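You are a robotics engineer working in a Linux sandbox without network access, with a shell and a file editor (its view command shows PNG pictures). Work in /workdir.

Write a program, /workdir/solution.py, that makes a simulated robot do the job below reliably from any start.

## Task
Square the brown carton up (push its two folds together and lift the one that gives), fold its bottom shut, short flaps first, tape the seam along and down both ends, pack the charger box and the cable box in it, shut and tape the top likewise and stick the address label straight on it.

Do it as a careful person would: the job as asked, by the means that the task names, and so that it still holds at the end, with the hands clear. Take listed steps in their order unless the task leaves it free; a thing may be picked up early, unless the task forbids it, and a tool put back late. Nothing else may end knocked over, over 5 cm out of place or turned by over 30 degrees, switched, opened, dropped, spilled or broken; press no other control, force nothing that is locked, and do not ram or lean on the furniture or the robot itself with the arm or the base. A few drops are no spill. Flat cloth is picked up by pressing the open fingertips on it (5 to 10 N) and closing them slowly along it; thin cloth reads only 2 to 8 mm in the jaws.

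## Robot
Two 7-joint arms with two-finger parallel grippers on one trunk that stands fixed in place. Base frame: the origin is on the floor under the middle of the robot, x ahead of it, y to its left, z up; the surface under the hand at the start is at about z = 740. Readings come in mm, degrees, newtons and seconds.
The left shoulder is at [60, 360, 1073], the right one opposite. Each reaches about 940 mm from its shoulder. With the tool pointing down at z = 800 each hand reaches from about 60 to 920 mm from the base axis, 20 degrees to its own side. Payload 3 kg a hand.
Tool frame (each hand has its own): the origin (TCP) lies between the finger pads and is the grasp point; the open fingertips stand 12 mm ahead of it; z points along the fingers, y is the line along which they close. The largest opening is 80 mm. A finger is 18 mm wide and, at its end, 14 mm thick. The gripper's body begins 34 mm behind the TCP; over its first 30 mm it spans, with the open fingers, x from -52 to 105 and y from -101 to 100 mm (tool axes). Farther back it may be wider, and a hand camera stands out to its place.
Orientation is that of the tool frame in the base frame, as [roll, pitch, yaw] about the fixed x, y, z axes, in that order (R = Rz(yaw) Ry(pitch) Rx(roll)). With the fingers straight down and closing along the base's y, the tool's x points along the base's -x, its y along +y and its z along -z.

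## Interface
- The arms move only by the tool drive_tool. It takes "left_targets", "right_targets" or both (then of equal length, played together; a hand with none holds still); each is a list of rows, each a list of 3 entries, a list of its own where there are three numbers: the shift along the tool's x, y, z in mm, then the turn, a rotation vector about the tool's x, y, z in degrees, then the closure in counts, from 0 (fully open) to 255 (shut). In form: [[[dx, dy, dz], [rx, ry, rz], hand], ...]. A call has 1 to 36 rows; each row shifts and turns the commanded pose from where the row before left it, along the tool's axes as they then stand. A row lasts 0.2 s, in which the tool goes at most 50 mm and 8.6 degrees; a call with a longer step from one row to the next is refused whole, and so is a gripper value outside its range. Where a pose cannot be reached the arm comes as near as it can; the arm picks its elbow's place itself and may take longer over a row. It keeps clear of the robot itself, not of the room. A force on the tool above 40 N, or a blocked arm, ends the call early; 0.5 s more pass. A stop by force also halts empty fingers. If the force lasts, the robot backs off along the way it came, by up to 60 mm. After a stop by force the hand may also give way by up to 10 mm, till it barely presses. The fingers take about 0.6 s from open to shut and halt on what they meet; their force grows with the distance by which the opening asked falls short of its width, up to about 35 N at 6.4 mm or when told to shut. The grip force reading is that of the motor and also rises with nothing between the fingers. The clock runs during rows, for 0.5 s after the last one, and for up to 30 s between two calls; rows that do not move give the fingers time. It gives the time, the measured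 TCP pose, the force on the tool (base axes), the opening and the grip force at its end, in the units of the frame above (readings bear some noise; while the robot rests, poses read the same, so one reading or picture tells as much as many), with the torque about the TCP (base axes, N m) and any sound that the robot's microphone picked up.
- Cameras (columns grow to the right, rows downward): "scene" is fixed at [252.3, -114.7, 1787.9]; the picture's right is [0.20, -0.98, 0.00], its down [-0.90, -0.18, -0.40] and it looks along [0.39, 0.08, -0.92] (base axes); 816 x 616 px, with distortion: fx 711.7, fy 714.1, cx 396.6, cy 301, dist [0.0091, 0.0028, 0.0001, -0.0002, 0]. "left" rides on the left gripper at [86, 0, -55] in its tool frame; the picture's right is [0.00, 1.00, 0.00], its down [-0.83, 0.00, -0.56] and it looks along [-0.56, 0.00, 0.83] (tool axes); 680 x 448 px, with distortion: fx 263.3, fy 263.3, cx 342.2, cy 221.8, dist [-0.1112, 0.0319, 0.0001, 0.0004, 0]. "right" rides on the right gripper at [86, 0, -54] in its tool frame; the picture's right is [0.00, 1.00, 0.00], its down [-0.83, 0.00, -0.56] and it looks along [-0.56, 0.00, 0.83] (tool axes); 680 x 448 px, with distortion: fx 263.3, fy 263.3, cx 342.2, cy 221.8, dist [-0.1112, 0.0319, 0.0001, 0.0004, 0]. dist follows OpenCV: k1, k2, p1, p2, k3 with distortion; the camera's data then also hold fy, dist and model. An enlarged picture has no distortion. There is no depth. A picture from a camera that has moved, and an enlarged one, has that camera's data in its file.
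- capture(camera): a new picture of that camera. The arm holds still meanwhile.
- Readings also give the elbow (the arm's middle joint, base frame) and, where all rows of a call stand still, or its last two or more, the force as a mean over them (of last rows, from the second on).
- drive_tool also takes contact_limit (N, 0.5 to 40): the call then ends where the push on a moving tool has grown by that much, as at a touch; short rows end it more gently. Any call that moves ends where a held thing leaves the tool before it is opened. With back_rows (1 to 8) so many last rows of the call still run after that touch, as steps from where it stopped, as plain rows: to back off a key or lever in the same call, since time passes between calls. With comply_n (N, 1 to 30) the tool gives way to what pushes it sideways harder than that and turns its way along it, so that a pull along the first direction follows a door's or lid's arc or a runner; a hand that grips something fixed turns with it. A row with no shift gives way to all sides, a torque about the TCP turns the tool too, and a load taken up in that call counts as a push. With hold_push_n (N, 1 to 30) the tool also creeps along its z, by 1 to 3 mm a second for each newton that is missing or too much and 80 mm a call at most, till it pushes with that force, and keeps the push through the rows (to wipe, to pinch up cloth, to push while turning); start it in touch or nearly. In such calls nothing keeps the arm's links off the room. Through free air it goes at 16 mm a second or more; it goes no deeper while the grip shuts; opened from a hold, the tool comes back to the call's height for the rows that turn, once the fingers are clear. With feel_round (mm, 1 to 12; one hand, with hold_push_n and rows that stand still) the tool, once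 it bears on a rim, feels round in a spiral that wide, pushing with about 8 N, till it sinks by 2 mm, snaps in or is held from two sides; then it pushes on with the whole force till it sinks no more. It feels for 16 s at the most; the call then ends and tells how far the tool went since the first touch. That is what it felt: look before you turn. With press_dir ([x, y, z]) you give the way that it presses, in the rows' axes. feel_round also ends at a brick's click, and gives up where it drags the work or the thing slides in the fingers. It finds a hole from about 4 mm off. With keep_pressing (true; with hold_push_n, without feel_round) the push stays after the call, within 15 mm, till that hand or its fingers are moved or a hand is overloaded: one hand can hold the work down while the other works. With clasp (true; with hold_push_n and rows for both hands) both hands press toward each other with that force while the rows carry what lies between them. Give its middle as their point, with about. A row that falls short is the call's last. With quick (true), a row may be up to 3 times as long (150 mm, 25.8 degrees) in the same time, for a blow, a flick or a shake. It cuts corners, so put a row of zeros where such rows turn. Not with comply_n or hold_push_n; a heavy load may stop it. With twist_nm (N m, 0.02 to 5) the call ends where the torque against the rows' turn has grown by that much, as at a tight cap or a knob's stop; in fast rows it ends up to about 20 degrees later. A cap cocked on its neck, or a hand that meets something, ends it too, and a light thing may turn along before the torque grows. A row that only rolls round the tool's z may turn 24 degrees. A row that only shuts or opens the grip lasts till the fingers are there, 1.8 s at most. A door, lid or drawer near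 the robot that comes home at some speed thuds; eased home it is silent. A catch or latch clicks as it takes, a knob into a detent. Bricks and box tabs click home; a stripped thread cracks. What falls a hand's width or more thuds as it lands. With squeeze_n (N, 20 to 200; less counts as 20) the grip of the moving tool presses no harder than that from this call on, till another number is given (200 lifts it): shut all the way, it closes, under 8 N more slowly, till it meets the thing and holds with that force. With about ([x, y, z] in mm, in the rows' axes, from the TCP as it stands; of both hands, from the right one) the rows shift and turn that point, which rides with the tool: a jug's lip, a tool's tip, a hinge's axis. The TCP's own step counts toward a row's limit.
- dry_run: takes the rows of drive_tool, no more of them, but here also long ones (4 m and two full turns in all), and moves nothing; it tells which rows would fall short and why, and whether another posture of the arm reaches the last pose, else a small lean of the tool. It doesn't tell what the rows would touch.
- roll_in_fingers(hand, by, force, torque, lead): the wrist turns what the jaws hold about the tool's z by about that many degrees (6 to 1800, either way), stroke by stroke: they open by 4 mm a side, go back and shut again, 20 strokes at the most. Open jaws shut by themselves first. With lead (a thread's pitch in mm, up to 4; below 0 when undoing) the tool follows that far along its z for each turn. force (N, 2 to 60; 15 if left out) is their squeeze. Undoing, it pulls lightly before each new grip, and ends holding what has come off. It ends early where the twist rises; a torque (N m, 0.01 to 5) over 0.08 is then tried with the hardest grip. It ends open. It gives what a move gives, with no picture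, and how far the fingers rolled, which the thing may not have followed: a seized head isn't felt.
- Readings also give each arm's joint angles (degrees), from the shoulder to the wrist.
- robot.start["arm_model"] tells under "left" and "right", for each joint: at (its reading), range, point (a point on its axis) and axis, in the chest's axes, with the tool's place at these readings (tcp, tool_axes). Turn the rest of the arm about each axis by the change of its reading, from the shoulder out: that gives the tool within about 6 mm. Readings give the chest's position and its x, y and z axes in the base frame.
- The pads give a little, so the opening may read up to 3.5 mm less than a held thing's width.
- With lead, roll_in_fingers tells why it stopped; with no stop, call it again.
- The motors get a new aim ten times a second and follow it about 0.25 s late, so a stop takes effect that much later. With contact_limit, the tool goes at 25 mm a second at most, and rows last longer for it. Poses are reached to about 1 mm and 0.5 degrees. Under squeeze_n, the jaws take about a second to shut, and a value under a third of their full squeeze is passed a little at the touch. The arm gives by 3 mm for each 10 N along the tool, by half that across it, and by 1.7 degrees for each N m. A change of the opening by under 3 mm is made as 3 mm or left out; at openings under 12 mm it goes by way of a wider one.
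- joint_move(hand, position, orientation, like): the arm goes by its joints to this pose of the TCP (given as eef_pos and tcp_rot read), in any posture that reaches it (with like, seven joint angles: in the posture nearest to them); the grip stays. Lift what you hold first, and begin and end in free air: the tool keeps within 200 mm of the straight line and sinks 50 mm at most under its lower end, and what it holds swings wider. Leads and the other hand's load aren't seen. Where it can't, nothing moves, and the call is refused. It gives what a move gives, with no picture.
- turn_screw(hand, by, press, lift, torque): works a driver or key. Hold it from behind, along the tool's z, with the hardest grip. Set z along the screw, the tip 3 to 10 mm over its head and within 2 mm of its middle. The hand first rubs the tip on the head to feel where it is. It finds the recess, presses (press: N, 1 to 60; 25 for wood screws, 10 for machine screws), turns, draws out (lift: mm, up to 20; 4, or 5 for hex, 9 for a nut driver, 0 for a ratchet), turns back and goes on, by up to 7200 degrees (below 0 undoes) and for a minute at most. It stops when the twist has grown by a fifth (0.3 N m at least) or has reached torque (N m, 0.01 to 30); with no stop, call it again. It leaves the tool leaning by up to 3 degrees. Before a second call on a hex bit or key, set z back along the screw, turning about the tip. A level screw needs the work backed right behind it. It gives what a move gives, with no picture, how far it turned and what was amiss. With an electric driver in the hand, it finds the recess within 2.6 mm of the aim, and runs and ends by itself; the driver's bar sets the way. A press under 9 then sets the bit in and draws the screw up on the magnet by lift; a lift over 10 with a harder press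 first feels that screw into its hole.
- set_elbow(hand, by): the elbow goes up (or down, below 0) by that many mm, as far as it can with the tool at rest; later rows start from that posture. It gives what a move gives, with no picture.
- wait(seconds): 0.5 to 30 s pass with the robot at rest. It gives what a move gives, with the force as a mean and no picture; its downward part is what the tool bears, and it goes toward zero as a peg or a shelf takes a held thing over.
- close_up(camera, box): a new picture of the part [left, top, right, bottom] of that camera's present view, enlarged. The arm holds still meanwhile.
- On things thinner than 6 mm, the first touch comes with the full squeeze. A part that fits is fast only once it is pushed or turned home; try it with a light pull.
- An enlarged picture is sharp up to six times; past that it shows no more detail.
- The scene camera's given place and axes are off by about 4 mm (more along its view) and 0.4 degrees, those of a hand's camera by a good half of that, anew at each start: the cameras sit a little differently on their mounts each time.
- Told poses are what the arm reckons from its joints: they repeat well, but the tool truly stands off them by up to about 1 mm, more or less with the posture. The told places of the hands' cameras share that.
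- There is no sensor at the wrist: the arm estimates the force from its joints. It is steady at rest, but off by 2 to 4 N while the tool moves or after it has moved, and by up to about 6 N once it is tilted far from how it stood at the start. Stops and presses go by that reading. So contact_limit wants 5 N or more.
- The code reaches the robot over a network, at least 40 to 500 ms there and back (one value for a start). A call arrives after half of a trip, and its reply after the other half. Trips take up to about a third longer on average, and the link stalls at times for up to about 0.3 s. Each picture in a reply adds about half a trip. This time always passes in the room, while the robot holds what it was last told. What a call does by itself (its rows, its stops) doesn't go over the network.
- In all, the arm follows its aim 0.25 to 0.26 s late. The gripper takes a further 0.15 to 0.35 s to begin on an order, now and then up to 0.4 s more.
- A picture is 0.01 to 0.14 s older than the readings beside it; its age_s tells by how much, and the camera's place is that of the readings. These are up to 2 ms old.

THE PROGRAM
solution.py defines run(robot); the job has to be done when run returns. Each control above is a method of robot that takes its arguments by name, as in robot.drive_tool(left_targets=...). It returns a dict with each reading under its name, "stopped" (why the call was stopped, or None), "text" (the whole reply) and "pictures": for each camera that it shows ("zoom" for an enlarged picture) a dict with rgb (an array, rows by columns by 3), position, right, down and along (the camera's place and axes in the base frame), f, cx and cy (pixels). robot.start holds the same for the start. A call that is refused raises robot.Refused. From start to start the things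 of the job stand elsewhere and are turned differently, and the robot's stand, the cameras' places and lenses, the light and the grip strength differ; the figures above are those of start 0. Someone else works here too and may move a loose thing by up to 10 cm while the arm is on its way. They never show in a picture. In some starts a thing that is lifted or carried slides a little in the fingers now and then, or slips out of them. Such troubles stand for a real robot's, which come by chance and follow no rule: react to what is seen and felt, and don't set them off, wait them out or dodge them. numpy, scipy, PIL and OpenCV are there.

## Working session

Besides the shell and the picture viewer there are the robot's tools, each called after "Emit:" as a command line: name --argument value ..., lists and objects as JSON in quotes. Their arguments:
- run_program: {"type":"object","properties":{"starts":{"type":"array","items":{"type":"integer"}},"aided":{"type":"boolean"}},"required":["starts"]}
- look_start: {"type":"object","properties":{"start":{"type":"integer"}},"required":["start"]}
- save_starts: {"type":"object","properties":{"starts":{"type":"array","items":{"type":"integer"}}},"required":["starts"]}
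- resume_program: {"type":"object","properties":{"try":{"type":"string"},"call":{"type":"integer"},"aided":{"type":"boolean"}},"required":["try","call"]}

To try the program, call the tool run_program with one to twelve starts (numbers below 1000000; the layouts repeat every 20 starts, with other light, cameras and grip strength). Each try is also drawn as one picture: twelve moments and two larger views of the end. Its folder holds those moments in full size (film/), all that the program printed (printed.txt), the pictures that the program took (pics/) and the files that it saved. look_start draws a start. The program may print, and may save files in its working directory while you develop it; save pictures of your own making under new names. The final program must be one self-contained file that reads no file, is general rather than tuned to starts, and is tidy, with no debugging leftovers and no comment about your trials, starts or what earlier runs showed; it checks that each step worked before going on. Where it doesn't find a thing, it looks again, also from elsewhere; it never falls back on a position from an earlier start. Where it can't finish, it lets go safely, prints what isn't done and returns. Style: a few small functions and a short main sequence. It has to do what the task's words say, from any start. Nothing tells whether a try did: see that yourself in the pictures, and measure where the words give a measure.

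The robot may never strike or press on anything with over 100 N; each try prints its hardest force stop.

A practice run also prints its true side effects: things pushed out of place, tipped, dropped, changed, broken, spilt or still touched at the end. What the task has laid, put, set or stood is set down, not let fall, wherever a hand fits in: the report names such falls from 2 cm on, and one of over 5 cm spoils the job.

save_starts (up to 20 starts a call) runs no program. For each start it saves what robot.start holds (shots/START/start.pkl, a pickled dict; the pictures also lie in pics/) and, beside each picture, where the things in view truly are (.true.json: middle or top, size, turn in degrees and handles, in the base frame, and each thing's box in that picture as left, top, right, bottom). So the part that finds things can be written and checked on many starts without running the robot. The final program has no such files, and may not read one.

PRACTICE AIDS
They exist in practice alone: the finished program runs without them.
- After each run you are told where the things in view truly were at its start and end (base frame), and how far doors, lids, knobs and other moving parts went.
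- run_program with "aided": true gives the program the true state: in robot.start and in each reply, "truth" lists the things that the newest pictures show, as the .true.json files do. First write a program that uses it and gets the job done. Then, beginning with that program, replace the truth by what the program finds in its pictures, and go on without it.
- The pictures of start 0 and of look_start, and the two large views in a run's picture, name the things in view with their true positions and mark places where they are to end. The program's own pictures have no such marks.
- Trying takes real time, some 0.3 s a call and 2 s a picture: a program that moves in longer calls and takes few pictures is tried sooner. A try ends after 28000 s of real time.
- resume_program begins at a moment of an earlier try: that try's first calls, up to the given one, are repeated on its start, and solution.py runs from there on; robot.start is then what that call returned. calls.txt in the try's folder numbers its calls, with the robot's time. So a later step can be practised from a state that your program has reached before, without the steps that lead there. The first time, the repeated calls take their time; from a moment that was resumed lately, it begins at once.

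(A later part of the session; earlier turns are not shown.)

```bash
cd /workdir/dev; sed -n 1,330p p/3_steps.py
```

```text
# ---------------------------------------------------------------- the two small boxes

def pick_box(arms, hand, name, box, offset, pitch):
    """Takes a box by its top edges, `offset` along it, and lifts it. The camera is on its u side."""
    _, width, height = box_size(name, box)
    grasp = tool_pose(box.at(offset, 0, height - (6 if pitch == 0 else -1)),
                      box.u * sin(pitch) - Z * cos(pitch), box.u)
    arms.fly(gap=min(80, width + 24), **{hand: shifted(grasp, 100 * Z)})
    confirm(arms, hand, name, box)
    if arms.lower(hand, grasp, 40) > 2:
        raise Hitch(f'the fingers do not get round the {name} box')
    arms.jaws(hand, 0)
    arms.put_back[hand] = lambda: set_box_down(arms, hand, grasp)
    if abs(arms.opening(hand) - width) > 6:
        raise Hitch(f'the {name} box is not in the jaws')
    arms.move(step=25, **{hand: shifted(grasp, 90 * Z)})
    return grasp


def set_box_down(arms, hand, pose, above=90.0):
    arms.fly(**{hand: shifted(pose, above * Z)})
    if arms.lower(hand, pose, 30) > 25:
        raise Hitch('something is in the way of the box')
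    arms.jaws(hand, arms.opening(hand) + 17)
    arms.move(step=30, **{hand: shifted(pose, above * Z)})


def grasp_room(box, offset, label):
    """How far the hand's body and camera would stay from the label feeder at this grasp."""
    points = [box.at(offset + side, across) for side in (-19, 19) for across in (-101, -60, 60, 101)]
    points += [box.at(offset + 107), box.at(offset - 52)]
    local = np.array([[(p - label.at(14)) @ label.u, (p - label.at(14)) @ label.v] for p in points])
    return (np.abs(local) - [72, 60]).max(axis=1).min()


def park_box(arms, seen):
    """Moves a box that is still in the way to the left, to the spot that the other one leaves free."""
    choices = [(name, other, spot) for name, other in itertools.permutations(BOXES) for spot in PARKING
               if not any(seen[name].facing(180).is_at(place, 15, 15) for place in PARKING)]
    if not choices:
        return
    name, _, spot = max(choices, key=lambda choice: seen[choice[1]].distance(choice[2]))
    hand = 'left' if reach('left', seen[name].at()) < 780 else 'right'
    if hand == 'right':
        arms.fly(left=(HOME['left'] + 260 * Y, DOWN))
    box = seen[name] = locate(arms, hand, name, seen[name])
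    grasps = [(box.turned(flip), offset) for flip in (0, 180) for offset in (0, -15, 15, -30, 30)]
    box, offset = max(grasps, key=lambda grasp: min(grasp_room(*grasp, seen['label']), 25)
                      - abs(grasp[1]) / 10 - 12 * grasp[0].u[0])
    grasp = pick_box(arms, hand, name, box, offset, 0)
    set_box_down(arms, hand, tool_pose(spot.at(offset, 0, grasp[0][2] - TABLE), -Z, spot.u))
    arms.home('right')
    seen[name] = locate(arms, 'left', name, spot.shaped(*box.shape))
    if not seen[name].facing(180).is_at(spot, 15, 15):
        raise Hitch(f'the {name} box is not where it was set down')
    arms.home('left')


def pack_box(arms, seen, name, on=None):
    """Lays a box crosswise in the carton, on its floor or on the other box.

    The hand's body stays above the rim, so a box that has to go deeper is held by one
    end, slanting, and is let go when its other end is down.
    """
    floor = TOP_UP - SHORT_HINGE + CARD / 2 + (box_size(on, seen[on])[2] if on else 0)
    carton = seen['carton'] = locate(arms, 'left', 'open', seen['carton'], TOP_UP)
    if snap(arms, 'left').has_inside(name, seen[name], carton, floor):
        return
    box = seen[name] = locate(arms, 'left', name, seen[name]).facing(180)
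    length, _, height = box_size(name, box)
    level = max(floor + height + 2, TOP_UP + SHORT_HINGE - 33)
    lever = length / 2 + 22 if on else length - 10
    slant = next(a for a in range(60) if lever * sin(a) + (height + 2) * cos(a) >= level - floor - 0.01)
    grasp = pick_box(arms, 'left', name, box, length / 2 - lever, slant + 6)
    arms.move(left=shifted(grasp, 240 * Z))
    set_box_down(arms, 'left', tool_pose(carton.at(0, -10, level), carton.v * sin(6) - Z * cos(6), carton.v), 200)
    if not snap(arms, 'left').has_inside(name, box, carton, floor):
        raise Hitch(f'the {name} box is not in the carton')


# ---------------------------------------------------------------- squaring and turning the carton

def bear_down(arms, hand, force, free=0.0):
    """Lowers a hand in small steps till it presses with about that force, and tells by how much."""
    depth = 0.0
    while arms.lift(hand) - free < force - 3:
        step = min(4, 0.28 * (force + free - arms.lift(hand)))
        depth += step
        if depth > 28:
            raise Hitch('there is nothing to press on')
        arms.move(rest=2, **{hand: shifted(arms.aim[hand], -step * Z)})
    return depth


def slide_path(place, goal, point, camera):
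    """The poses of a hand that holds a thing from above, shifts it to the goal and turns it there.

    The hand's camera points `camera` degrees off the thing's long way, or the opposite way.
    """
    turn = np.clip(wrap(goal.yaw - place.yaw), -90, 90)
    halfway = place.yaw + turn / 2
    camera = 255 + wrap(halfway + camera - 255, 180) - halfway
    places = [place] + [Place(goal.x, goal.y, place.yaw + part) for part in np.linspace(0, turn, 2 + int(abs(turn) / 8))]
    return [tool_pose(spot.at(*point), -Z, heading(spot.yaw + camera)) for spot in places]


def drag(arms, carton, goal, top=7.0, camera=90):
    """Slides the carton over the table under the right hand's open fingertips."""
    start, *path = slide_path(carton, goal, (0, 0, top + 12), camera)
    arms.fly(right=shifted(start, 110 * Z), gap=80)
    arms.move(right=shifted(start, 45 * Z), step=30, rest=1)
    free = arms.lift('right')
    arms.move(right=[shifted(start, height * Z) for height in (25, 12, 5, 0)], rest=1)
    depth = bear_down(arms, 'right', 14, free)
    arms.move(right=[shifted(pose, -depth * Z) for pose in path], step=15, turn=4, rest=1)
    arms.move(right=shifted(path[-1], 110 * Z))


def bring(arms, seen, name, kind, goal, slide):
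    """Slides the flat carton or the tape gun till it lies at the goal."""
    for _ in range(7):
        place = seen[name] = locate(arms, 'right', kind, seen[name])
        if place.is_at(goal, 15, 6) and place.shape != ON_EDGE:
            return place
        slide(arms, place, goal)
        seen[name] = goal
    raise Hitch(f'the {name} does not follow the fingers')


def check_cameras(arms, seen):
    flat = bring(arms, seen, 'carton', 'flat', FLAT_STATION, drag)
    arms.home('right')
    calibrate(arms, 'left', flat)
    arms.home('left')
    calibrate(arms, 'right', flat)


def square_up(arms, seen):
    """Pushes the two folds together and lifts the right one, far past square, so that it stays."""
    tube = seen['carton'].shape and locate(arms, 'right', 'tube', seen['carton'])
    if not tube or tube.shape[0] < 10:
        seen['carton'] = seen['carton'].shaped()
        flat = bring(arms, seen, 'carton', 'flat', FLAT_STATION, drag)
        tube = Place(*flat.at(-70)[:2], flat.yaw, 2)
    seen['carton'] = tube
    u, edge, first = tube.u, (-9, 0, 12), tube.shape[0]

    def opened(angle, off=0.0, up=0.0):
        """The right hand follows its fold; the left leans back from the rising wall and then gives way."""
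        tilt = np.interp(angle, [25, 45], [2, 30])
        push = np.interp(angle, [8, 25, 45, 78, 100, 112], [11, 3, 4, 2, -38, -170]) - off
        rise = np.interp(angle, [20, 35, 82, 95, 112], [1.6, 3, 3, 40, 100]) + 18 * sin(tilt)
        left = tool_pose(tube.at(push - HALF_LENGTH, 0, rise + up), u * sin(tilt) - Z * cos(tilt), -u, edge)
        push = np.interp(angle, [8, 25, 45, 65, 80, 100, 125], [11, 6, 4, 3.5, 5, 5, 2]) - off
        return left, shifted(on_fold(angle, push), up * Z)

    def on_fold(angle, push):
        hinge = tube.at(HALF_LENGTH, 0, CARD + np.interp(angle, [2, 12], [0.8, 0]))
        return tool_pose(hinge + (2 * HALF_WIDTH - push) * (u * cos(angle) + Z * sin(angle)), -Z, u, edge)

    left, right = opened(first, 23, 120)
    arms.fly(left=left, right=right, gap=50)
    arms.both([opened(first, 23, up) for up in (25, 12, 5, 2, 0)], step=30, rest=1)
    arms.both([opened(first)], step=3, rest=1)
    angles = np.interp(np.arange(1, 41), [0, 8, 16, 24, 32, 40], [2, 16, 45, 80, 110, 133])
    for part in np.split(angles, [24]):
        arms.both([opened(max(angle, first)) for angle in part])
    arms.robot.wait(seconds=8)
    arms.move(right=[on_fold(angle, np.interp(angle, [90, 120], [-4, 0])) for angle in np.linspace(130, 78, 14)])
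    arms.both([(shifted(arms.aim['left'], 160 * Z), shifted(arms.aim['right'], 70 * u + 110 * Z))])
    arms.home('left')
    tube = seen['carton'] = locate(arms, 'right', 'tube', tube)
    if abs(tube.shape[0] - 90) > 15:
        raise Hitch('the carton does not stay square')


def tip_over(arms, seen, after, start, end, axis, half, outline, rolls, leans, skew=0.0):
    """Clasps the carton between the fingertips of both hands and turns it about `axis`, to stand at `after`.

    The clasp goes from `start` to above `end`. `outline` holds the carton's corners as seen
    from the clasp; `rolls` and `leans` are the hands' first and last roll and lean.
    """
    def clasp(point, part, gap):
        turn = spin(axis, part * (rolls[1] - rolls[0]))
        lean = np.interp(part, [0, 1], leans)
        turn = turn @ spin(np.cross(axis, Z), skew)
        camera = turn @ spin(axis, rolls[0]) @ Z
        return [tool_pose(point + side * axis * (half + gap + 9 * abs(sin(lean))),
                          -side * turn @ axis * cos(lean) - camera * sin(lean), camera, (0, 0, 12))
                for side in (1, -1)]

    def carried(part, lift):
        point = start + (end - start) * part
        point[2] = TABLE + lift - min((spin(axis, part * (rolls[1] - rolls[0])) @ c)[2] for c in outline)
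        return point

    left, right = clasp(start + 130 * Z, 0, 60)
    arms.fly(left=left, right=right, gap=50)
    arms.both([clasp(start, 0, 40), clasp(start, 0, 12)], step=30)
    arms.both([clasp(start, 0, -6)], step=4, rest=1)
    turning = [clasp(carried(part, 8), part, -6) for part in np.linspace(0, 1, 1 + (rolls[1] - rolls[0]) // 5)]
    arms.both(turning[:-7])
    seen['carton'] = after  # from here on it would land that way up
    arms.both(turning[-7:])
    arms.both([clasp(carried(1, -1), 1, -6)], step=4, rest=1)
    arms.both([clasp(carried(1, -1), 1, 12)], step=6)
    arms.both([clasp(carried(1, 50), 1, 30), clasp(carried(1, 170), 1, 80)])
    arms.home()


def stand_bottom_up(arms, seen):
    if len(seen['carton'].shape) == 1:
        tube = seen['carton'] = locate(arms, 'right', 'tube', seen['carton'])
        skew = 90 - tube.shape[0]
        grip = tube.at(97 * sin(skew) / cos(skew), -15, 100)
        outline = [tube.v * (along + 15) + Z * (up - 100) for along in (-122, 122) for up in (0, 143)]
        middle = FLAP_STATION.at() + CLEAR_OF_FEEDER
        middle += tube.u * ((grip - middle) @ tube.u)
        tip_over(arms, seen, Place(*middle[:2], tube.yaw + 180, 0, 0), grip, middle + 28 * tube.v,
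                 -tube.u, HALF_LENGTH + CARD, outline, (-30, 60), (15, 5), skew)
    seen['carton'] = locate(arms, 'left', 'open', seen['carton'], BOTTOM_UP)


def turn_over(arms, seen):
    if not seen['carton'].shape:
        carton = seen['carton'] = locate(arms, 'left', 'shut', seen['carton'], BOTTOM_UP)
        outline = [carton.u * along + Z * (up - 105) for along in (-103, 103) for up in (0, BOTTOM_UP + TOP_UP)]
        middle = carton.at() + CLEAR_OF_FEEDER
        tip_over(arms, seen, Place(*middle[:2], carton.yaw, 0, 0), carton.at(up=105), middle,
                 carton.v, HALF_WIDTH + CARD, outline, (-180, 0), (-15, 15))
    seen['carton'] = locate(arms, 'left', 'open', seen['carton'], TOP_UP)


# ---------------------------------------------------------------- flaps

def on_flap(hinge, out, angle, radius, off=0.0):
    """A point `off` outside a flap's inner face; the flap's angle is 0 upright and 90 shut."""
    return hinge + radius * (Z * cos(angle) - out * sin(angle)) + off * (out * cos(angle) + Z * sin(angle))


def fingertip(point, out, tilt, edge):
    """The pose of a hand that leans outward by `tilt`, with an edge of its fingertips on `point`."""
    return tool_pose(point, -out * sin(tilt) - Z * cos(tilt), out * cos(tilt) - Z * sin(tilt), (edge, 0, 12))


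def hinges(carton, middle, long):
    """For the left hand and the right: the middle of its flap's hinge, and the way out from there."""
    out, half, up = (carton.v, HALF_WIDTH, LONG_HINGE) if long else (carton.u, HALF_LENGTH, SHORT_HINGE)
    return [(carton.at(up=middle + up) + side * half * out, side * out) for side in (1, -1)]


def spread_flaps(arms, seen, middle, long):
    """Bends two opposite flaps outward, so that they stay out of the way."""
    carton, far = seen['carton'], -95 if long else -60

    def pair(angle, radius, tilt, off):
        return [fingertip(on_flap(hinge, out, angle, radius, off), out, tilt, 9)
                for hinge, out in hinges(carton, middle, long)]

    left, right = pair(0, 150, 35, 40)
    arms.fly(left=left, right=right, gap=0)
    arms.both([pair(0, 100, 35, -15), pair(0, 50, 35, -22)], step=30)
    arms.both([pair(angle, 50, np.interp(angle, [-90, -20], [5, 35]), np.interp(angle, [-30, 0], [0, -15]))
               for angle in np.linspace(0, far, 9)[1:]] + [pair(far + 35, 60, 5, -5), pair(-30, 170, 5, 0)])
    arms.home()
    expected = carton.shaped(far / 2, 0) if long else carton.shaped(carton.shape[0], far / 2)
    carton = seen['carton'] = locate(arms, 'left', 'open', expected, middle)
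    if carton.shape[0 if long else 1] > far / 4:
        raise Hitch('the flaps do not stay open')


def fold_short_flaps(arms, seen, middle):
    """Folds the short flaps in, far past shut, so that they stay shut."""
    carton = seen['carton'] = locate(arms, 'left', 'open', seen['carton'], middle)
    first = min(carton.shape[1], 0) - 12

    def pair(angle, lift=0.0):
        def point(hinge, out):
            if angle < 0:
                return on_flap(hinge, out, angle, FLAP, CARD) - 20 * Z
            return on_flap(hinge, out, angle, np.interp(angle, [80, 100], [50, 32]), CARD)
        return [fingertip(point(hinge, out) + lift * Z, out, np.interp(angle, [90, 140], [10, 0]),
                          np.interp(angle, [75, 85], [-9, 9])) for hinge, out in hinges(carton, middle, False)]

    left, right = pair(first, 90)
    arms.fly(left=left, right=right, gap=0)
    arms.both([pair(first)], step=30)
    arms.both([pair(angle) for angle in np.r_[np.arange(first + 9, 165, 9.3), 168]], rest=13)
    arms.both([pair(150), pair(120), pair(90, 5), pair(30, 90)])
    arms.home()
    seen['carton'] = locate(arms, 'left', 'open', carton.shaped(carton.shape[0], 90), middle)
    if seen['carton'].shape[1] < 30:
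        raise Hitch('the short flaps do not stay shut')


def swing(arms, seen, middle, goal):
    """Pinches a spread long flap with the right hand and slides the carton round to `goal`."""
    carton = locate(arms, 'left', 'open', seen['carton'], middle)
    arms.home('left')
    hinge, out = hinges(carton, middle, True)[1]
    point = on_flap(hinge, out, carton.shape[0], 54, CARD / 2)
    up = on_flap(0, out, carton.shape[0], 1)
    grasp = tool_pose(point, -up, -carton.u)
    arms.fly(right=tool_pose(point + 120 * Z, -Z, -carton.u), gap=50)
    arms.move(right=[shifted(grasp, 30 * up + 8 * Z), grasp], step=25)
    arms.jaws('right', 0)
    if not 1 < arms.opening('right') < 7:
        raise Hitch('the flap is not in the jaws')
    turn = wrap(goal.yaw - carton.yaw)
    arms.move(rest=1, right=[(carton.at(up=1) + (goal.at() - carton.at()) * part
                              + spin(Z, turn * part) @ (point - carton.at()), spin(Z, turn * part) @ grasp[1])
                             for part in np.linspace(0, 1, 14)[1:]])
    arms.jaws('right', 50)
    point, axes = arms.aim['right']
    arms.move(right=(point - 30 * axes[:, 2] + 8 * Z, axes))
    arms.fly(right=tool_pose(point + 120 * Z, -Z, axes[:, 0]))
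    arms.home('right')
    seen['carton'] = locate(arms, 'left', 'open', Place(goal.x, goal.y, goal.yaw, *carton.shape), middle)
    if not seen['carton'].is_at(goal, 22, 8):
        raise Hitch('the carton did not follow the hand')


def on_top(carton, middle, along, across, up, side=1):
    """The pose of a fingertip on the shut flaps, the hand leaning far out to its side."""
    return fingertip(carton.at(along, across, middle + TOP_UP + up), side * carton.v, 55, 9)


def fold_long_flaps(arms, carton, middle):
```

```bash
cd /workdir/dev; sed -n 331,620p p/3_steps.py; cat p/4_main.py p/5_dev.py p/x3.py
```

```text
    """Shuts the long flaps and leaves the left hand pressing on the seam."""
    first = min(carton.shape[0], 20) - 12

    def pair(angle, gap=0.0, lift=0.0):
        poses = []
        for (hinge, out), last in zip(hinges(carton, middle, True), (48, 34)):
            hinge = hinge + HOLD * carton.u
            point = (on_flap(hinge, out, angle, FLAP, CARD) - 20 * Z if angle < 0 else
                     on_flap(hinge, out, angle, np.interp(angle, [0, 40, 90], [51, 49, last]), CARD))
            poses.append(fingertip(point + gap * out + lift * Z, out, np.interp(angle, [0, 80], [0, 55]),
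                                   np.interp(angle, [40, 65], [-9, 9])))
        return poses

    left, right = pair(first, 15, 100)
    arms.fly(left=left, right=right, gap=0)
    arms.both([pair(first, 15)], step=30)
    arms.both([pair(angle) for angle in np.linspace(first, 92, 16)])
    arms.move(left=[on_top(carton, middle, HOLD, across, up) for across, up in ((22, 2), (-6, 2), (-6, -7))],
              right=on_top(carton, middle, HOLD, -36, -3, -1), step=8, rest=1)
    arms.move(right=[on_top(carton, middle, HOLD, -50, 20, -1), on_top(carton, middle, HOLD, -140, 130, -1)])
    bear_down(arms, 'left', 21)
    arms.home('right')


# ---------------------------------------------------------------- tape

def gun_grasp(gun, up=0.0):
    return tool_pose(gun.at(*GUN_GRIP) + up * Z, -Z, -gun.u)


def gun_rising(angle):
    """The hand's pose as the gun stands up on its nose: held level, it would sag in the jaws."""
    nose, turn = GUN_STATION.at(*GUN_NOSE), spin(heading(GUN_STATION.yaw + 25), angle)
    point, axes = gun_grasp(GUN_STATION, 2)
    return nose + turn @ (point - nose), turn @ axes


def grip_gun(arms, gun, grasp, squeeze, width=22):
    arms.fly(right=shifted(grasp, 150 * Z), gap=min(width + 48, 80))
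    if gun.shape != ON_EDGE:
        confirm(arms, 'right', 'gun', gun)
    if arms.lower('right', grasp, 50) > 2:
        raise Hitch('the fingers do not get round the tape gun')
    arms.jaws('right', 0, squeeze_n=squeeze)
    arms.put_back['right'] = lambda: None
    if abs(arms.opening('right') - width) > 4 + width / 20:
        arms.jaws('right', 80)
        raise Hitch('the tape gun is not in the jaws')


def take_gun(arms, seen):
    """Grips the lying gun. Where it lay is kept as its "gun rest" for as long as it is away from there."""
    gun = seen['gun'] = locate(arms, 'right', 'gun', seen['gun'])
    if gun.tipped():
        raise Hitch('the tape gun does not lie the right way up')
    grip_gun(arms, gun, gun_grasp(gun), 30)
    seen.setdefault('gun rest', gun)
    arms.put_back['right'] = lambda: lower_gun(arms, seen)
    return gun


def raise_gun(arms, seen):
    """Takes the gun, stands it up and tells how far it has sagged in the jaws, in degrees."""
    gun = take_gun(arms, seen)
    level = handle_angle(arms)
    arms.move(right=[gun_grasp(gun, 2), gun_grasp(GUN_STATION, 2)], step=20, turn=5)
    seen['gun'] = GUN_STATION
    arms.move(right=[gun_rising(angle) for angle in range(5, 71, 5)] + [shifted(gun_rising(70), 35 * Z)], step=25)
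    return handle_angle(arms) - level


def lower_gun(arms, seen):
    arms.move(right=shifted(gun_rising(70), 45 * Z), step=35, turn=6)
    arms.move(right=[shifted(gun_rising(70), 25 * Z), shifted(gun_rising(66), 8 * Z)]
              + [gun_rising(angle) for angle in range(60, -1, -5)], step=25)
    return_gun(arms, seen)


def return_gun(arms, seen):
    """Slides the held gun back to where it lay."""
    rest = seen['gun rest']
    arms.move(right=[gun_grasp(rest, 2), gun_grasp(rest)], step=20, turn=5)
    arms.jaws('right', 70)
    arms.move(right=gun_grasp(rest, 150))
    confirm(arms, 'right', 'gun', rest)
    seen['gun'] = seen.pop('gun rest')
    arms.home('right')


def slide_gun(arms, gun, goal):
    """Slides the gun by its handle, or by its roll where it stands on edge or the handle is too far off."""
    if gun.shape == ON_EDGE:
        return tip_gun(arms, gun, goal)
    if gun.at(-90)[0] > 690:
        return drag(arms, Place(*gun.at(38)[:2], 0), goal, 56, 0)
    start, *path = slide_path(gun, goal, (-90, GUN_GRIP[1] * (-1 if gun.tipped() else 1), GUN_GRIP[2]), 0)
    grip_gun(arms, gun, start, 30)
    arms.move(right=[shifted(pose, 2 * Z) for pose in path], step=20, turn=5)
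    arms.jaws('right', 70)
    arms.move(right=shifted(path[-1], 150 * Z))


def tip_gun(arms, gun, goal):
    """Takes a gun that stands on edge by its roll, slides it to the goal and tips it on to its side."""
    grasp = tool_pose(gun.at(-15, 0, 95), -Z, -gun.u)
    grip_gun(arms, gun, grasp, 30, 53)
    point, axes = shifted(grasp, goal.at() - gun.at() + 25 * gun.v)
    edge = goal.at()
    arms.move(right=[shifted(grasp, 2 * Z), (point + 2 * Z, axes)], step=20)
    arms.move(right=[(edge + spin(gun.u, angle) @ (point - edge), spin(gun.u, angle) @ axes)
                     for angle in range(0, 56, 5)])
    arms.jaws('right', 80)
    point, axes = arms.aim['right']
    arms.move(right=[(point - 35 * axes[:, 2], axes), (point - 50 * axes[:, 2] + 120 * Z, axes)], step=15)


def flip_gun(arms, gun):
    """Lifts the upside-down gun lightly by the end of its handle, so that it swings nose down, and lays it over."""
    length = 278.0
    nose = gun.at(length - 128, -GUN_GRIP[1], 0)

    def swung(angle, pull, lean, way):
        """The hand's pose when the gun stands on its nose at that angle, with the camera toward the nose or away."""
        point = nose + gun.u * (pull - length * cos(angle)) + Z * (length * sin(angle) + GUN_GRIP[2] * cos(angle))
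        return tool_pose(point, gun.u * sin(lean) - Z * cos(lean), way * gun.u)

    grip_gun(arms, gun, swung(0, 0, 0, 1), 20)
    arms.move(right=[swung(angle, -angle / 2, 0, 1) for angle in range(5, 76, 5)], step=25)
    arms.move(right=shifted(swung(90, -100, 0, 1), 30 * Z), step=20)
    arms.fly(right=shifted(swung(90, -60, 0, -1), 30 * Z))
    arms.move(right=shifted(swung(90, -60, 50, -1), 30 * Z), turn=5)
    arms.move(right=[swung(angle, np.interp(angle, [0, 60, 85], [-30, 10, -10]), angle * 50 / 85, -1)
                     for angle in range(85, -1, -5)], step=20, rest=1)
    arms.jaws('right', 70)
    arms.move(right=shifted(arms.aim['right'], 150 * Z))


def recover_gun(arms, seen, middle):
    """Gets a gun that has slipped out of the hand back to where it lay, the right way up."""
    gun = look(arms, 'right', 'gun', Place(620, -280, 0), farther=200)
    if not gun or gun.distance(seen['carton']) < 290:
        slide_carton(arms, seen, middle, SIDING)
        arms.home('left')
    seen['gun'] = gun or GUN_STATION
    gun = bring(arms, seen, 'gun', 'gun', GUN_STATION, slide_gun)
    if gun.tipped():
        flip_gun(arms, gun)
    take_gun(arms, seen)
    return_gun(arms, seen)


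def slide_carton(arms, seen, middle, goal):
    """Drags the carton by its shut or half shut flaps, unless it stands at the goal already."""
    for _ in range(4):
        kind = 'open' if seen['carton'].shape else 'shut'
        carton = seen['carton'] = locate(arms, 'left', kind, seen['carton'], middle)
        if carton.is_at(goal, 27, 10):
            return carton
        if carton.shape and carton.shape[0] < 0:
            swing(arms, seen, middle, goal)
            continue
        arms.home('left')
        drag(arms, carton, goal, middle + TOP_UP, 0)
        arms.home('right')
        seen['carton'] = goal.shaped(*carton.shape)
    raise Hitch('the carton does not follow the fingers')


def roller_pose(carton, top, along, down, face, tilt, gap=0.0, wind=0.0):
    """The hand's pose that sets the gun's roller `gap` off the carton.

    `face` is the angle of the surface's normal: 0 on the far wall, 90 on top, 180 on the
    near wall. `tilt` is the angle from the way of travel along the top up to the gun's handle.
    Turning the hand on by `wind` pries the jaws apart, which presses the roller on like a spring.
    """
    normal = carton.u * cos(face) + Z * sin(face)
    roller = carton.at(along, 0, top - down) + normal * (ROLLER_RADIUS + gap)
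    point, axes = tool_pose(roller, carton.v, Z * sin(tilt) - carton.u * cos(tilt), ROLLER)
    return point, spin(carton.v, wind) @ axes


def lay_tape(arms, carton, middle, sag):
    """Rolls one strip up the far wall, along the seam and down the near wall, and cuts it."""
    top, end = middle + TOP_UP - 0.5, HALF_LENGTH + CARD
    far, upright, near, wind, low = 114, 92, 33, 11, top - 45
    track = Place(*carton.at(0, ROLLER[0] * sin(sag))[:2], carton.yaw)

    def roll(*poses, step=10, aside=itertools.repeat(0)):
        arms.move(right=[shifted(roller_pose(track, top, *pose), -off * track.v) for pose, off in zip(poses, aside)],
                  step=step, turn=6, rest=2)

    def hold(*spots):
        arms.move(left=[on_top(carton, middle, *spot) for spot in spots], step=15, rest=1)
        bear_down(arms, 'left', 23)

    arms.heard = ''
    roll((30, low, 0, 40), (30, low, 0, far), (end, 48, 0, far, 18), (end, 48, 0, far, 18),
         step=40, aside=(330, 300, 140, 0))
    roll((end, 48, 0, far, -2), (end, 48, 0, far, -2, wind), (end, 14, 0, far, -2, wind), step=6)
    if 'rip' not in arms.heard:
        raise Hitch('the tape does not stick')
    roll((end, 14, 0, far, 0), (end, 10, 0, far, 6), (end, 0, 45, 108, 14), (end - 12, 0, 90, upright, 16))
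    free = arms.lift('right')
    roll((end - 12, 0, 90, upright, 4), step=4)
    gap = 4 - bear_down(arms, 'right', 13, free)
    roll((HOLD + 103, 0, 90, upright, gap))
    hold((HOLD, -6, 15), (HOLD, 50, 15), (-10, 52, 12), (-10, 52, -7))
    roll((8 - end, 0, 90, upright, gap))
    roll(*[(8 - end, 0, 90, tilt, gap + 2) for tilt in np.linspace(upright, near, 11)])
    hold((-10, 52, 12), (40, -4, 12), (40, -4, -7))
    roll((-end, 0, 100, near, 4), (-end, 0, 135, near, 10), (-end, 28, 180, near, 8))
    roll((-end, 28, 180, near, -2), (-end, 28, 180, near, -2, -wind), (-end, 57, 180, near, -2, -wind), step=6)
    roll((-end, 57, 180, 55, -2, -wind), (-end, 57, 180, 55, 0))
    roll((-end, 57, 180, 55, 20), (-end, 15, 180, 82, 26), (30, low, 0, 70), step=40, aside=(0, 125, 300))
    arms.move(left=[on_top(carton, middle, 40, -4, 25), on_top(carton, middle, 40, 160, 150)])


def shut_and_tape(arms, seen, middle):
    """Shuts the long flaps and tapes them while the left hand holds them down, then looks at the tape."""
    if 'gun rest' in seen:
        recover_gun(arms, seen, middle)
    carton = slide_carton(arms, seen, middle, TAPE_STATION)
    if carton.shape:
        seen['carton'] = carton.shaped(50, 90)
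        fold_long_flaps(arms, carton, middle)
        sag = raise_gun(arms, seen)
        if abs(sag) > 9:
            raise Hitch('the tape gun has slipped in the jaws')
        bear_down(arms, 'left', 21)
        lay_tape(arms, carton, middle, max(sag, 0))
        seen['carton'] = carton.shaped()
        lower_gun(arms, seen)
        carton = seen['carton'] = locate(arms, 'left', 'shut', seen['carton'], middle)
    if tape_gaps(arms, carton, middle):
        seen['carton'] = carton.shaped(90, 90)
        raise Hitch('the tape does not cover the seam and both ends')
    arms.home('left')


# ---------------------------------------------------------------- label

def pick_label(arms, seen):
    """Pinches the end that stands out from the feeder, bending it up about its crease."""
    label = seen['label'] = locate(arms, 'left', 'label', seen['label'])
    fingers = label.u * cos(40) - Z * sin(40)
    crease = label.at(LABEL_TAB - LABEL_LENGTH / 2, 0, FEEDER_HEIGHT + 1)
    grasp = tool_pose(crease - 32 * fingers, fingers, label.v)
    back = shifted(grasp, -25 * label.u)
    arms.fly(left=shifted(back, 130 * Z), gap=66)
    arms.move(left=shifted(back, 30 * Z))
    arms.move(left=[back, grasp], step=10)
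    arms.jaws('left', 0)
    arms.move(left=[shifted(grasp, 25 * Z - 15 * label.u), shifted(grasp, 170 * Z - 50 * label.u)], step=15)


def stick_label(arms, seen):
    """Lays the label along the seam while the right hand holds the carton, and presses it down."""
    carton, top = slide_carton(arms, seen, TOP_UP, LABEL_STATION), 2 * TOP_UP
    arms.home('left')
    arms.fly(right=on_top(carton, TOP_UP, 70, -70, 90, -1), gap=0)
    arms.move(right=[on_top(carton, TOP_UP, 70, -55, up, -1) for up in (15, 5, -4)], step=25)
    pick_label(arms, seen)

    def lay(along, up, slope):
        fingers = carton.u * cos(slope) - Z * sin(slope)
        return tool_pose(carton.at(along - LABEL_LENGTH / 2, ASIDE, top + up) - 32 * fingers, fingers, carton.v)

    arms.fly(left=lay(66, 130, 42), step=30)
    arms.move(left=lay(66, 70, 42), step=20, rest=2)
    arms.move(left=[lay(64, 55, 44), lay(48, 30, 55), lay(38, 0, 62)], step=5, rest=2)
    arms.jaws('left', 14)
    arms.move(left=[lay(14, 3, 62), lay(0, 3, 62)], step=4)
    arms.move(left=lay(0, 60, 62))
    arms.move(right=[on_top(carton, TOP_UP, 70, -60, 25, -1), on_top(carton, TOP_UP, 70, -170, 150, -1)])

    def press(along, up):
        return tool_pose(carton.at(along, ASIDE, top + up), -Z, -carton.u, (0, 0, 12))

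    arms.fly(left=press(45, 40), gap=36)
    arms.move(left=[press(along, up) for along in (45, 22, 0, -22, -45) for up in (10, 1, -3.5, -3.5, 10)], step=12)
    arms.move(left=press(-45, 150))
    arms.home('right')
    label = look(arms, 'left', 'label', carton, top - FEEDER_HEIGHT)
    arms.home('left')
    if not label or label.distance(carton) > 45 or abs(wrap(label.yaw - carton.yaw, 180)) > 8:
        raise Hitch('the label does not lie straight on the carton')


# ---------------------------------------------------------------- the job

def attempt(arms, step, *details):
    """Does a step and tells whether it worked; after a hitch the hands draw back and it starts over."""
    for _ in range(5):
        try:
            step(arms, *details)
            return True
        except (Hitch, arms.robot.Refused) as hitch:
            print(f'{step.__name__}: {hitch}')
            arms.withdraw()
    return False


JOB = [
    ('finding the things', survey),
    ('moving one box out of the way', park_box),
    ('moving the other box out of the way', park_box),
    ('setting up the cameras', check_cameras),
    ('squaring the carton', square_up),
    ('standing it bottom up', stand_bottom_up),
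    ('opening the long bottom flaps', spread_flaps, BOTTOM_UP, True),
    ('folding the short bottom flaps', fold_short_flaps, BOTTOM_UP),
    ('turning it for the tape', swing, BOTTOM_UP, TAPE_STATION),
    ('shutting and taping the bottom', shut_and_tape, BOTTOM_UP),
    ('turning the carton over', turn_over),
    ('opening the long top flaps', spread_flaps, TOP_UP, True),
    ('turning it for packing', swing, TOP_UP, FLAP_STATION),
    ('opening the short top flaps', spread_flaps, TOP_UP, False),
    ('packing the charger box', pack_box, 'charger'),
    ('packing the cable box', pack_box, 'cable', 'charger'),
    ('folding the short top flaps', fold_short_flaps, TOP_UP),
    ('turning it for the tape again', swing, TOP_UP, TAPE_STATION),
    ('shutting and taping the top', shut_and_tape, TOP_UP),
    ('sticking the label on', stick_label)]


def run(robot):
    arms, seen = Arms(robot), {}
    for number, (_, step, *details) in enumerate(JOB):
        if not attempt(arms, step, seen, *details):
            print('Not done: ' + ', '.join(name for name, *_ in JOB[number:]) + '.')
            return
    print('The carton is packed, taped and labelled.')


# ---- DEV
import pickle, sys, traceback
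LOG = open('log.txt', 'w')
def log(*a): print(*a, file=LOG, flush=True)
def num(arms): return arms.robot._n - 1 + BASE
TRUTH = {}
def track(arms, r):
    for t in r.get('truth') or []:
        if isinstance(t, dict) and t.get('name') in ('charger box', 'cable box', 'red tape gun', 'address label', 'brown carton') and 'centre' in t:
            p = np.array(t['centre']); old = TRUTH.get(t['name'])
            if old is None or np.linalg.norm(p - old[0]) > (3 if 'carton' in t['name'] else 12) or abs(wrap(t.get('yaw', 0) - old[1])) > (2 if 'carton' in t['name'] else 8):
                log('   truth', t['name'], p.round().tolist(), t.get('yaw'), {k: v for k, v in t.items() if k in ('tilt',)} or ''); TRUTH[t['name']] = p, t.get('yaw', 0)
def snap(arms, hand):
    r = arms.robot.capture(camera=hand); picture = r['pictures'][hand]; track(arms, r)
    arms.shot = dict(pic=picture, offset=arms.pose(hand)[1] @ arms.camera_offset[hand], truth=r.get('truth'))
    pickle.dump(arms.shot, open(f'look_{num(arms):03d}.pkl', 'wb'))
    return View(picture, arms.shot['offset'])
def look(arms, hand, kind, guess, middle=0.0, farther=0.0, side=0):
    _, up, distance, slant = KINDS[kind]
    with suppress(OutOfReach):
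        arms.fly(**{hand: view_pose(hand, guess.at(up=up + middle), distance + farther, slant, side)})
    v = snap(arms, hand); p = v.find(kind, guess, middle) or (v.gun_on_edge() if kind == 'gun' else None); n = num(arms)
    pickle.dump(dict(arms.shot, kind=kind, shape=guess.shape, yaw=guess.yaw, middle=middle, found=p and (p.x, p.y, p.yaw, *p.shape)), open(f'look_{n:03d}.pkl', 'wb'))
    log(f"@{n} t{arms.reply['clock']:.0f} {hand[0]} {kind}", 'NONE' if not p else ','.join(f'{a:.0f}' for a in (p.x, p.y, wrap(p.yaw), *p.shape)) + f' iou {_match(v, kind, p, middle):.2f}')
    return p
_match = View.match
def logged(f, name):
    def g(*a, **k):
        r = f(*a, **k); log(' ', name, *[x for x in a if isinstance(x, str)], '->', np.round(r, 2) if isinstance(r, float) else r); return r
    return g
View.match, View.has_inside = logged(View.match, 'match'), logged(View.has_inside, 'inside')
tape_gaps, raise_gun, bear_down, Arms.lower = logged(tape_gaps, 'gaps'), logged(raise_gun, 'sag'), logged(bear_down, 'bear'), logged(Arms.lower, 'lower')
_cal = calibrate
def calibrate(arms, hand, flat):
    _cal(arms, hand, flat); log('  cal', hand, arms.camera_offset[hand].round(1))
_withdraw = Arms.withdraw
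def withdraw(self):
    e = sys.exc_info()[1]
    log('HITCH', [f'{s.name}:{s.lineno}' for s in traceback.extract_tb(e.__traceback__)][1:4] if e else '', e); _withdraw(self)
Arms.withdraw = withdraw
_drive = Arms.drive
def drive(self, rows, order):
    try:
        return _drive(self, rows, order)
    finally:
        f = [s for s in traceback.extract_stack() if s.name not in ('drive', 'move', 'both', 'fly', 'jaws', 'home', 'roll', 'g', 'lower', 'hold')][-1]
        r = self.reply
        print(f"#{num(self)} t{r['clock']:.0f} {f.name}:{f.lineno}", *[f"{h[0].upper()}{np.round(r[h + '_eef_pos']).astype(int).tolist()} F{np.round(r[h + '_force']).astype(int).tolist()} T{np.round(r[h + '_torque'], 1).tolist()} o{r[h + '_opening']:.1f} g{r[h + '_grip_force']:.0f} q{np.round(r[h + '_joint angles']).astype(int).tolist()}".replace(', ', ',') for h in (HANDS if f.name == 'lay_tape' else rows)],
              *[l for l in r['text'].split('\n') if l.startswith(('heard', 'stopped')) or 'short by' in l], file=LOG, flush=True)
        track(self, r)
Arms.drive = drive
BASE, STATE, STOP = 0, None, 99
def run(robot):
    arms, first, seen = Arms(robot), 0, {}
    if STATE:
        import base64
        first, seen, aim, arms.gap, arms.camera_offset, extra = pickle.loads(base64.b64decode(STATE))
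        seen = {k: Place(*v) for k, v in seen.items()}; arms.aim.update(aim)
        if extra.get('withdraw'): _withdraw(arms)
    track(arms, robot.start)
    for i, (name, step, *details) in list(enumerate(JOB))[first:STOP + 1]:
        pickle.dump((i, {k: (p.x, p.y, p.yaw, *p.shape) for k, p in seen.items()}, arms.aim, arms.gap, arms.camera_offset, {}), open(f'state_{num(arms):03d}.pkl', 'wb'))
        log(f'== {i} {name} @{num(arms)}')
        if i == STOP: break
        if not attempt(arms, step, seen, *details):
            log('GAVE UP', name); print('GAVE UP', name); return
    log('DONE'); print('DONE')


# ---- drop practice
class Dropped(Exception): pass
real_lay = lay_tape
def drop_lay(arms, carton, middle, sag):
    top, end = middle + TOP_UP - 0.5, 103; low = top - 45
    def P(pose, off): return shifted(roller_pose(carton, top, *pose), -off * carton.v)
    out = [arms.aim['right'], P((30, low, 0, 40), 330), P((30, low, 0, 114), 300), P((end, 48, 0, 114, 18), 140), P((end, 48, 0, 114, 18), 0)]
    back = [P((-end, 57, 180, 55, 20), 0), P((-end, 15, 180, 82, 26), 125), P((30, low, 0, 70), 300), shifted(gun_rising(70), 45 * Z)]
    way, f = PLAN.pop(0)
    path = out if way == 'out' else back
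    if way == 'back':
        arms.move(right=[out[1], back[2], back[1], back[0]], step=40, turn=6)
    i = int(f); a, b = path[i], path[i + 1]
    p = (a[0] + (b[0] - a[0]) * (f - i), a[1] @ spin(turn_between(a[1], b[1]), f - i))
    arms.move(right=path[1:i + 1] + [p], step=40, turn=6)
    try: arms.jaws('right', 80)
    except Hitch as e: log('stop', e)
    r = arms.reply = arms.robot.wait(seconds=2)
    log('DROP', way, round(f, 2))
    raise Dropped
def gun_truth(arms, tag):
    r = arms.robot.capture(camera='scene')
    log(tag, [(t['centre'], t['yaw'], t['tilt']) for t in r.get('truth') or [] if t.get('name') == 'red tape gun'], 't', round(arms.reply['clock']))
def recover_only(arms, seen, middle):
    if 'gun rest' in seen: recover_gun(arms, seen, middle)
def drops(arms, seen, middle):
    global lay_tape
    rng = np.random.default_rng(int(abs(arms.robot.start['left_eef_pos'][0]) * 10) + SEED)
    PLAN[:] = [('out', rng.uniform(*r)) for r in ((2.6, 4), (1.3, 2.6))] + [('back', rng.uniform(*r)) for r in ((1, 2), (1.5, 3))] + [('out', rng.uniform(0.3, 4))]
    rng.shuffle(order := list(range(5))); PLAN[:] = [PLAN[i] for i in order][:NDROP]
    lay_tape = drop_lay
    while PLAN:
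        try: attempt(arms, shut_and_tape, seen, middle); break
        except Dropped: pass
        _withdraw(arms); gun_truth(arms, 'FELL')
        ok = attempt(arms, recover_only, seen, middle); gun_truth(arms, f'RECOVERED {ok}')
        if not ok: raise SystemExit
    lay_tape = real_lay
PLAN, SEED, NDROP = [], 0, 4
JOB[9:] = [('drops', drops, BOTTOM_UP), JOB[9]]
```

```bash
cd /workdir/dev; cat t7.py; cat t15.py; cat lg.sh; ls ../runs/059_start131 | head -20
```

```text
from vtest import *
ims=[]
for f in sys.argv[1:]:
    r,n=f.split(':'); d=pickle.load(open(glob.glob(f'/workdir/runs/{r}*/look_{int(n):03d}.pkl')[0],'rb')); v=View(d['pic'],d['offset'])
    im=overlay(d['pic'],v,[])
    for c,col in (('orange',(0,255,0)),('red',(255,255,0)),('blue',(255,0,255))): cv2.drawContours(im,cv2.findContours(v.masks[c].astype('u1'),cv2.RETR_LIST,cv2.CHAIN_APPROX_NONE)[0],-1,col,1)
    cv2.putText(im,f,(3,14),0,.5,(0,255,255)); ims.append(im)
ims+=[0*ims[0]]*(len(ims)%2)
cv2.imwrite('/workdir/pics/m.png',np.vstack([np.hstack(ims[i:i+2]) for i in range(0,len(ims),2)]))
from vtest import *
for f in sys.argv[1:]:
    r,n=f.split(':'); d=pickle.load(open(glob.glob(f'/workdir/runs/{r}*/look_{int(n):03d}.pkl')[0],'rb')); v=View(d['pic'],d['offset'])
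    p=v.find('gun'); q=v.gun_on_edge()
    print(f,*[x and np.round([x.x,x.y,x.yaw,*x.shape]) for x in (p,q)])
#!/bin/bash
sed -E 's/ T\[[^]]*\]//g; s/ o[0-9.]+ g[0-9]+//g; s/ q\[[^]]*\]//g' "$@"
calls.txt
film
film.png
log.txt
look_002.pkl
look_003.pkl
look_006.pkl
look_008.pkl
look_020.pkl
look_023.pkl
look_025.pkl
look_037.pkl
look_040.pkl
look_048.pkl
look_051.pkl
look_053.pkl
look_056.pkl
look_058.pkl
look_060.pkl
look_071.pkl
```

```bash
cd /workdir/dev; cat mont.py; grep -n "sag" ../runs/059_start114/log.txt | head; nproc; free -g | head -2
```

```text
import sys,cv2,numpy as np
# usage: mont.py cols width files...
cols=int(sys.argv[1]); w=int(sys.argv[2]); fs=sys.argv[3:]
ims=[]
for f in fs:
    im=cv2.imread(f); h=int(im.shape[0]*w/im.shape[1]); im=cv2.resize(im,(w,h),interpolation=cv2.INTER_AREA)
    cv2.putText(im,f.split('/')[-1][:-4],(5,18),0,0.55,(0,255,255),2); ims.append(im)
H=max(i.shape[0] for i in ims)
ims=[np.pad(i,((0,H-i.shape[0]),(0,0),(0,0))) for i in ims]
while len(ims)%cols: ims.append(np.zeros_like(ims[0]))
cv2.imwrite('/workdir/pics/m.png',np.vstack([np.hstack(ims[i:i+cols]) for i in range(0,len(ims),cols)]))
171:  sag -> -0.92
294:  sag -> -1.05
366:  sag -> -0.52
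436:  sag -> -1.15
573:  sag -> -0.81
2
               total        used        free      shared  buff/cache   available
Mem:               3           0           3           0           0           3
```

```bash
cd /workdir/dev; python t7.py 059_start131:562 059_start131:564 059_start127:623 059_start127:625; cp ../pics/m.png ../pics/m1.png; python t7.py 059_start129:158 059_start129:160 059_start129:162 059_start129:164 059_start115:159 059_start115:161
```

```text
(no output)
```

View /workdir/pics/m1.png

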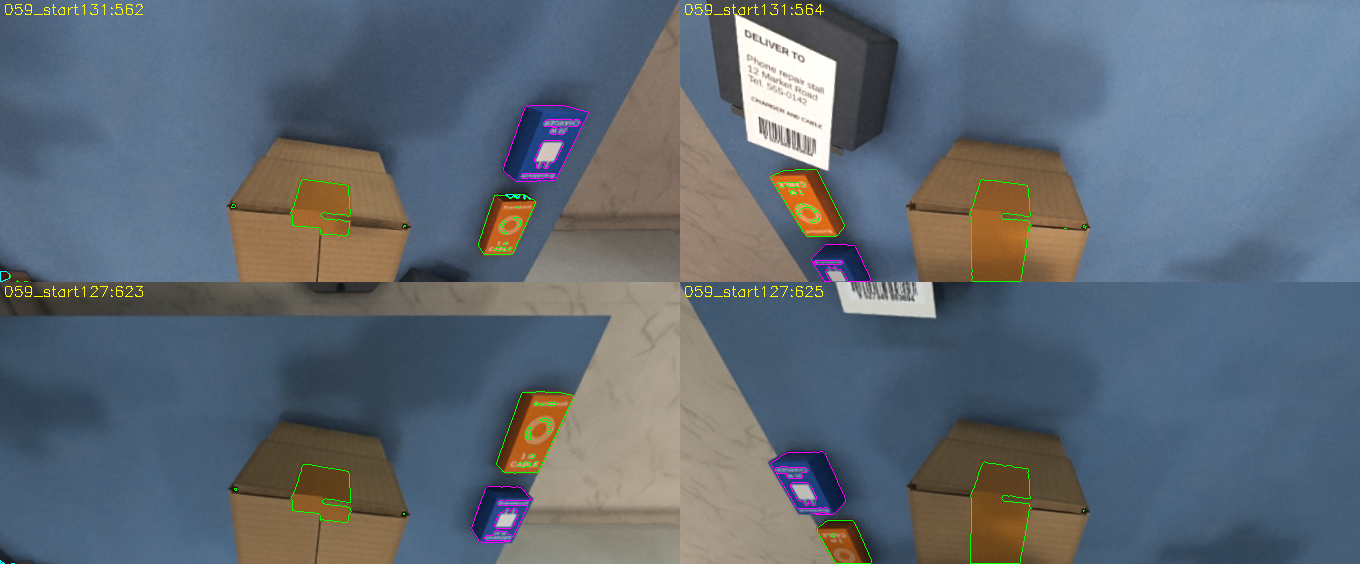

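View /workdir/pics/m.png

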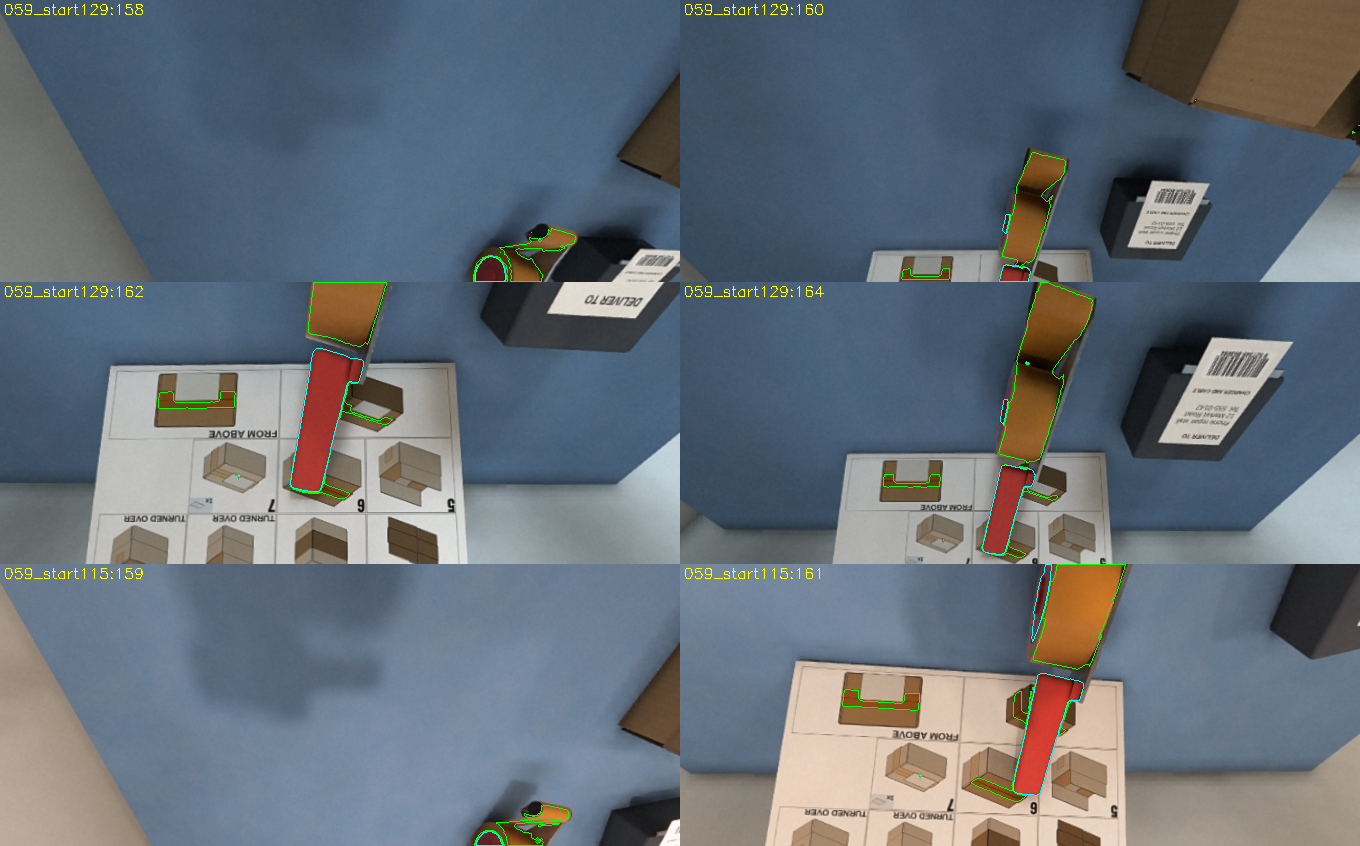

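```bash
cd /workdir/dev; for s in 127 131; do echo "--- $s"; grep -n "==\|gaps\|HITCH" ../runs/059_start$s/log.txt | tail -22 | cut -c1-130; done
```

```text
--- 127
108:== 6 opening the long bottom flaps @83
115:== 7 folding the short bottom flaps @89
125:== 8 turning it for the tape @98
140:== 9 drops @111
557:== 10 shutting and taping the bottom @457
601:HITCH ['shut_and_tape:1117', 'lay_tape:1084', 'roll:1076'] stopped in row 27 (right hand): the held thing left the tool; the c
771:#622 t1366 tape_gaps:551 L[394,3,1030] F[-1,0,1] T[-0.2,-0.0,0.2] o0.0 g21 q[14,-9,33,133,6,54,42]
772:#624 t1372 tape_gaps:551 L[653,-60,1031] F[0,-1,0] T[-0.0,0.0,0.1] o0.0 g21 q[10,41,37,73,-24,74,-133]
773:  gaps -> 6
774:HITCH ['shut_and_tape:1123'] the tape does not cover the seam and both ends
857:#683 t1509 tape_gaps:551 L[397,2,1032] F[0,0,0] T[0.0,-0.1,0.0] o0.0 g21 q[-28,-23,71,132,26,58,28]
858:#685 t1515 tape_gaps:551 L[657,-53,1032] F[-1,0,1] T[-0.1,-0.0,0.2] o0.0 g21 q[-6,55,68,71,-50,84,-124]
859:  gaps -> 6
860:HITCH ['shut_and_tape:1123'] the tape does not cover the seam and both ends
943:#747 t1658 tape_gaps:551 L[401,-3,1031] F[-1,1,0] T[-0.3,-0.0,0.1] o0.0 g21 q[13,-7,33,132,5,54,43]
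944:#749 t1664 tape_gaps:551 L[662,-49,1031] F[-1,1,0] T[-0.3,0.0,0.1] o0.0 g21 q[9,41,38,72,-25,75,-134]
945:  gaps -> 6
946:HITCH ['shut_and_tape:1123'] the tape does not cover the seam and both ends
1027:#808 t1800 tape_gaps:551 L[402,-8,1032] F[0,0,1] T[-0.1,-0.0,0.2] o0.0 g21 q[-39,-35,78,128,38,65,19]
1028:#810 t1806 tape_gaps:551 L[662,-52,1032] F[-1,0,0] T[-0.2,-0.2,0.2] o0.0 g21 q[-119,-42,140,72,26,75,-158]
1029:  gaps -> 6
1030:HITCH ['shut_and_tape:1123'] the tape does not cover the seam and both ends
--- 131
56:== 3 setting up the cameras @38
81:== 4 squaring the carton @58
94:== 5 standing it bottom up @71
109:== 6 opening the long bottom flaps @84
116:== 7 folding the short bottom flaps @92
126:== 8 turning it for the tape @101
141:== 9 drops @114
609:== 10 shutting and taping the bottom @498
698:#561 t1240 tape_gaps:551 L[402,-9,1031] F[2,0,2] T[-0.2,0.1,0.0] o0.0 g28 q[14,-6,33,130,4,55,44]
699:#563 t1245 tape_gaps:551 L[664,-60,1032] F[-1,0,1] T[-0.2,-0.1,0.2] o0.0 g28 q[9,43,40,70,-27,76,-133]
700:  gaps -> 6
701:HITCH ['shut_and_tape:1123'] the tape does not cover the seam and both ends
751:HITCH ['shut_and_tape:1117', 'lay_tape:1092', 'g:1250'] there is nothing to press on
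844:#667 t1481 tape_gaps:551 L[404,-19,1030] F[1,-1,1] T[0.0,0.2,0.1] o0.0 g27 q[12,-4,36,129,3,54,46]
845:#669 t1487 tape_gaps:551 L[668,-42,1031] F[0,0,1] T[-0.0,-0.0,-0.2] o0.0 g28 q[5,43,43,72,-29,76,-133]
846:  gaps -> 3
847:HITCH ['shut_and_tape:1123'] the tape does not cover the seam and both ends
902:HITCH ['shut_and_tape:1117', 'lay_tape:1092', 'g:1250'] there is nothing to press on
995:#779 t1728 tape_gaps:551 L[406,-35,1031] F[1,-1,2] T[-0.2,0.2,0.1] o0.0 g28 q[11,-2,38,126,1,55,48]
996:#781 t1734 tape_gaps:551 L[671,-24,1031] F[0,0,2] T[-0.2,-0.0,-0.1] o0.0 g28 q[2,42,45,74,-30,75,-134]
997:  gaps -> 3
998:HITCH ['shut_and_tape:1123'] the tape does not cover the seam and both ends
```

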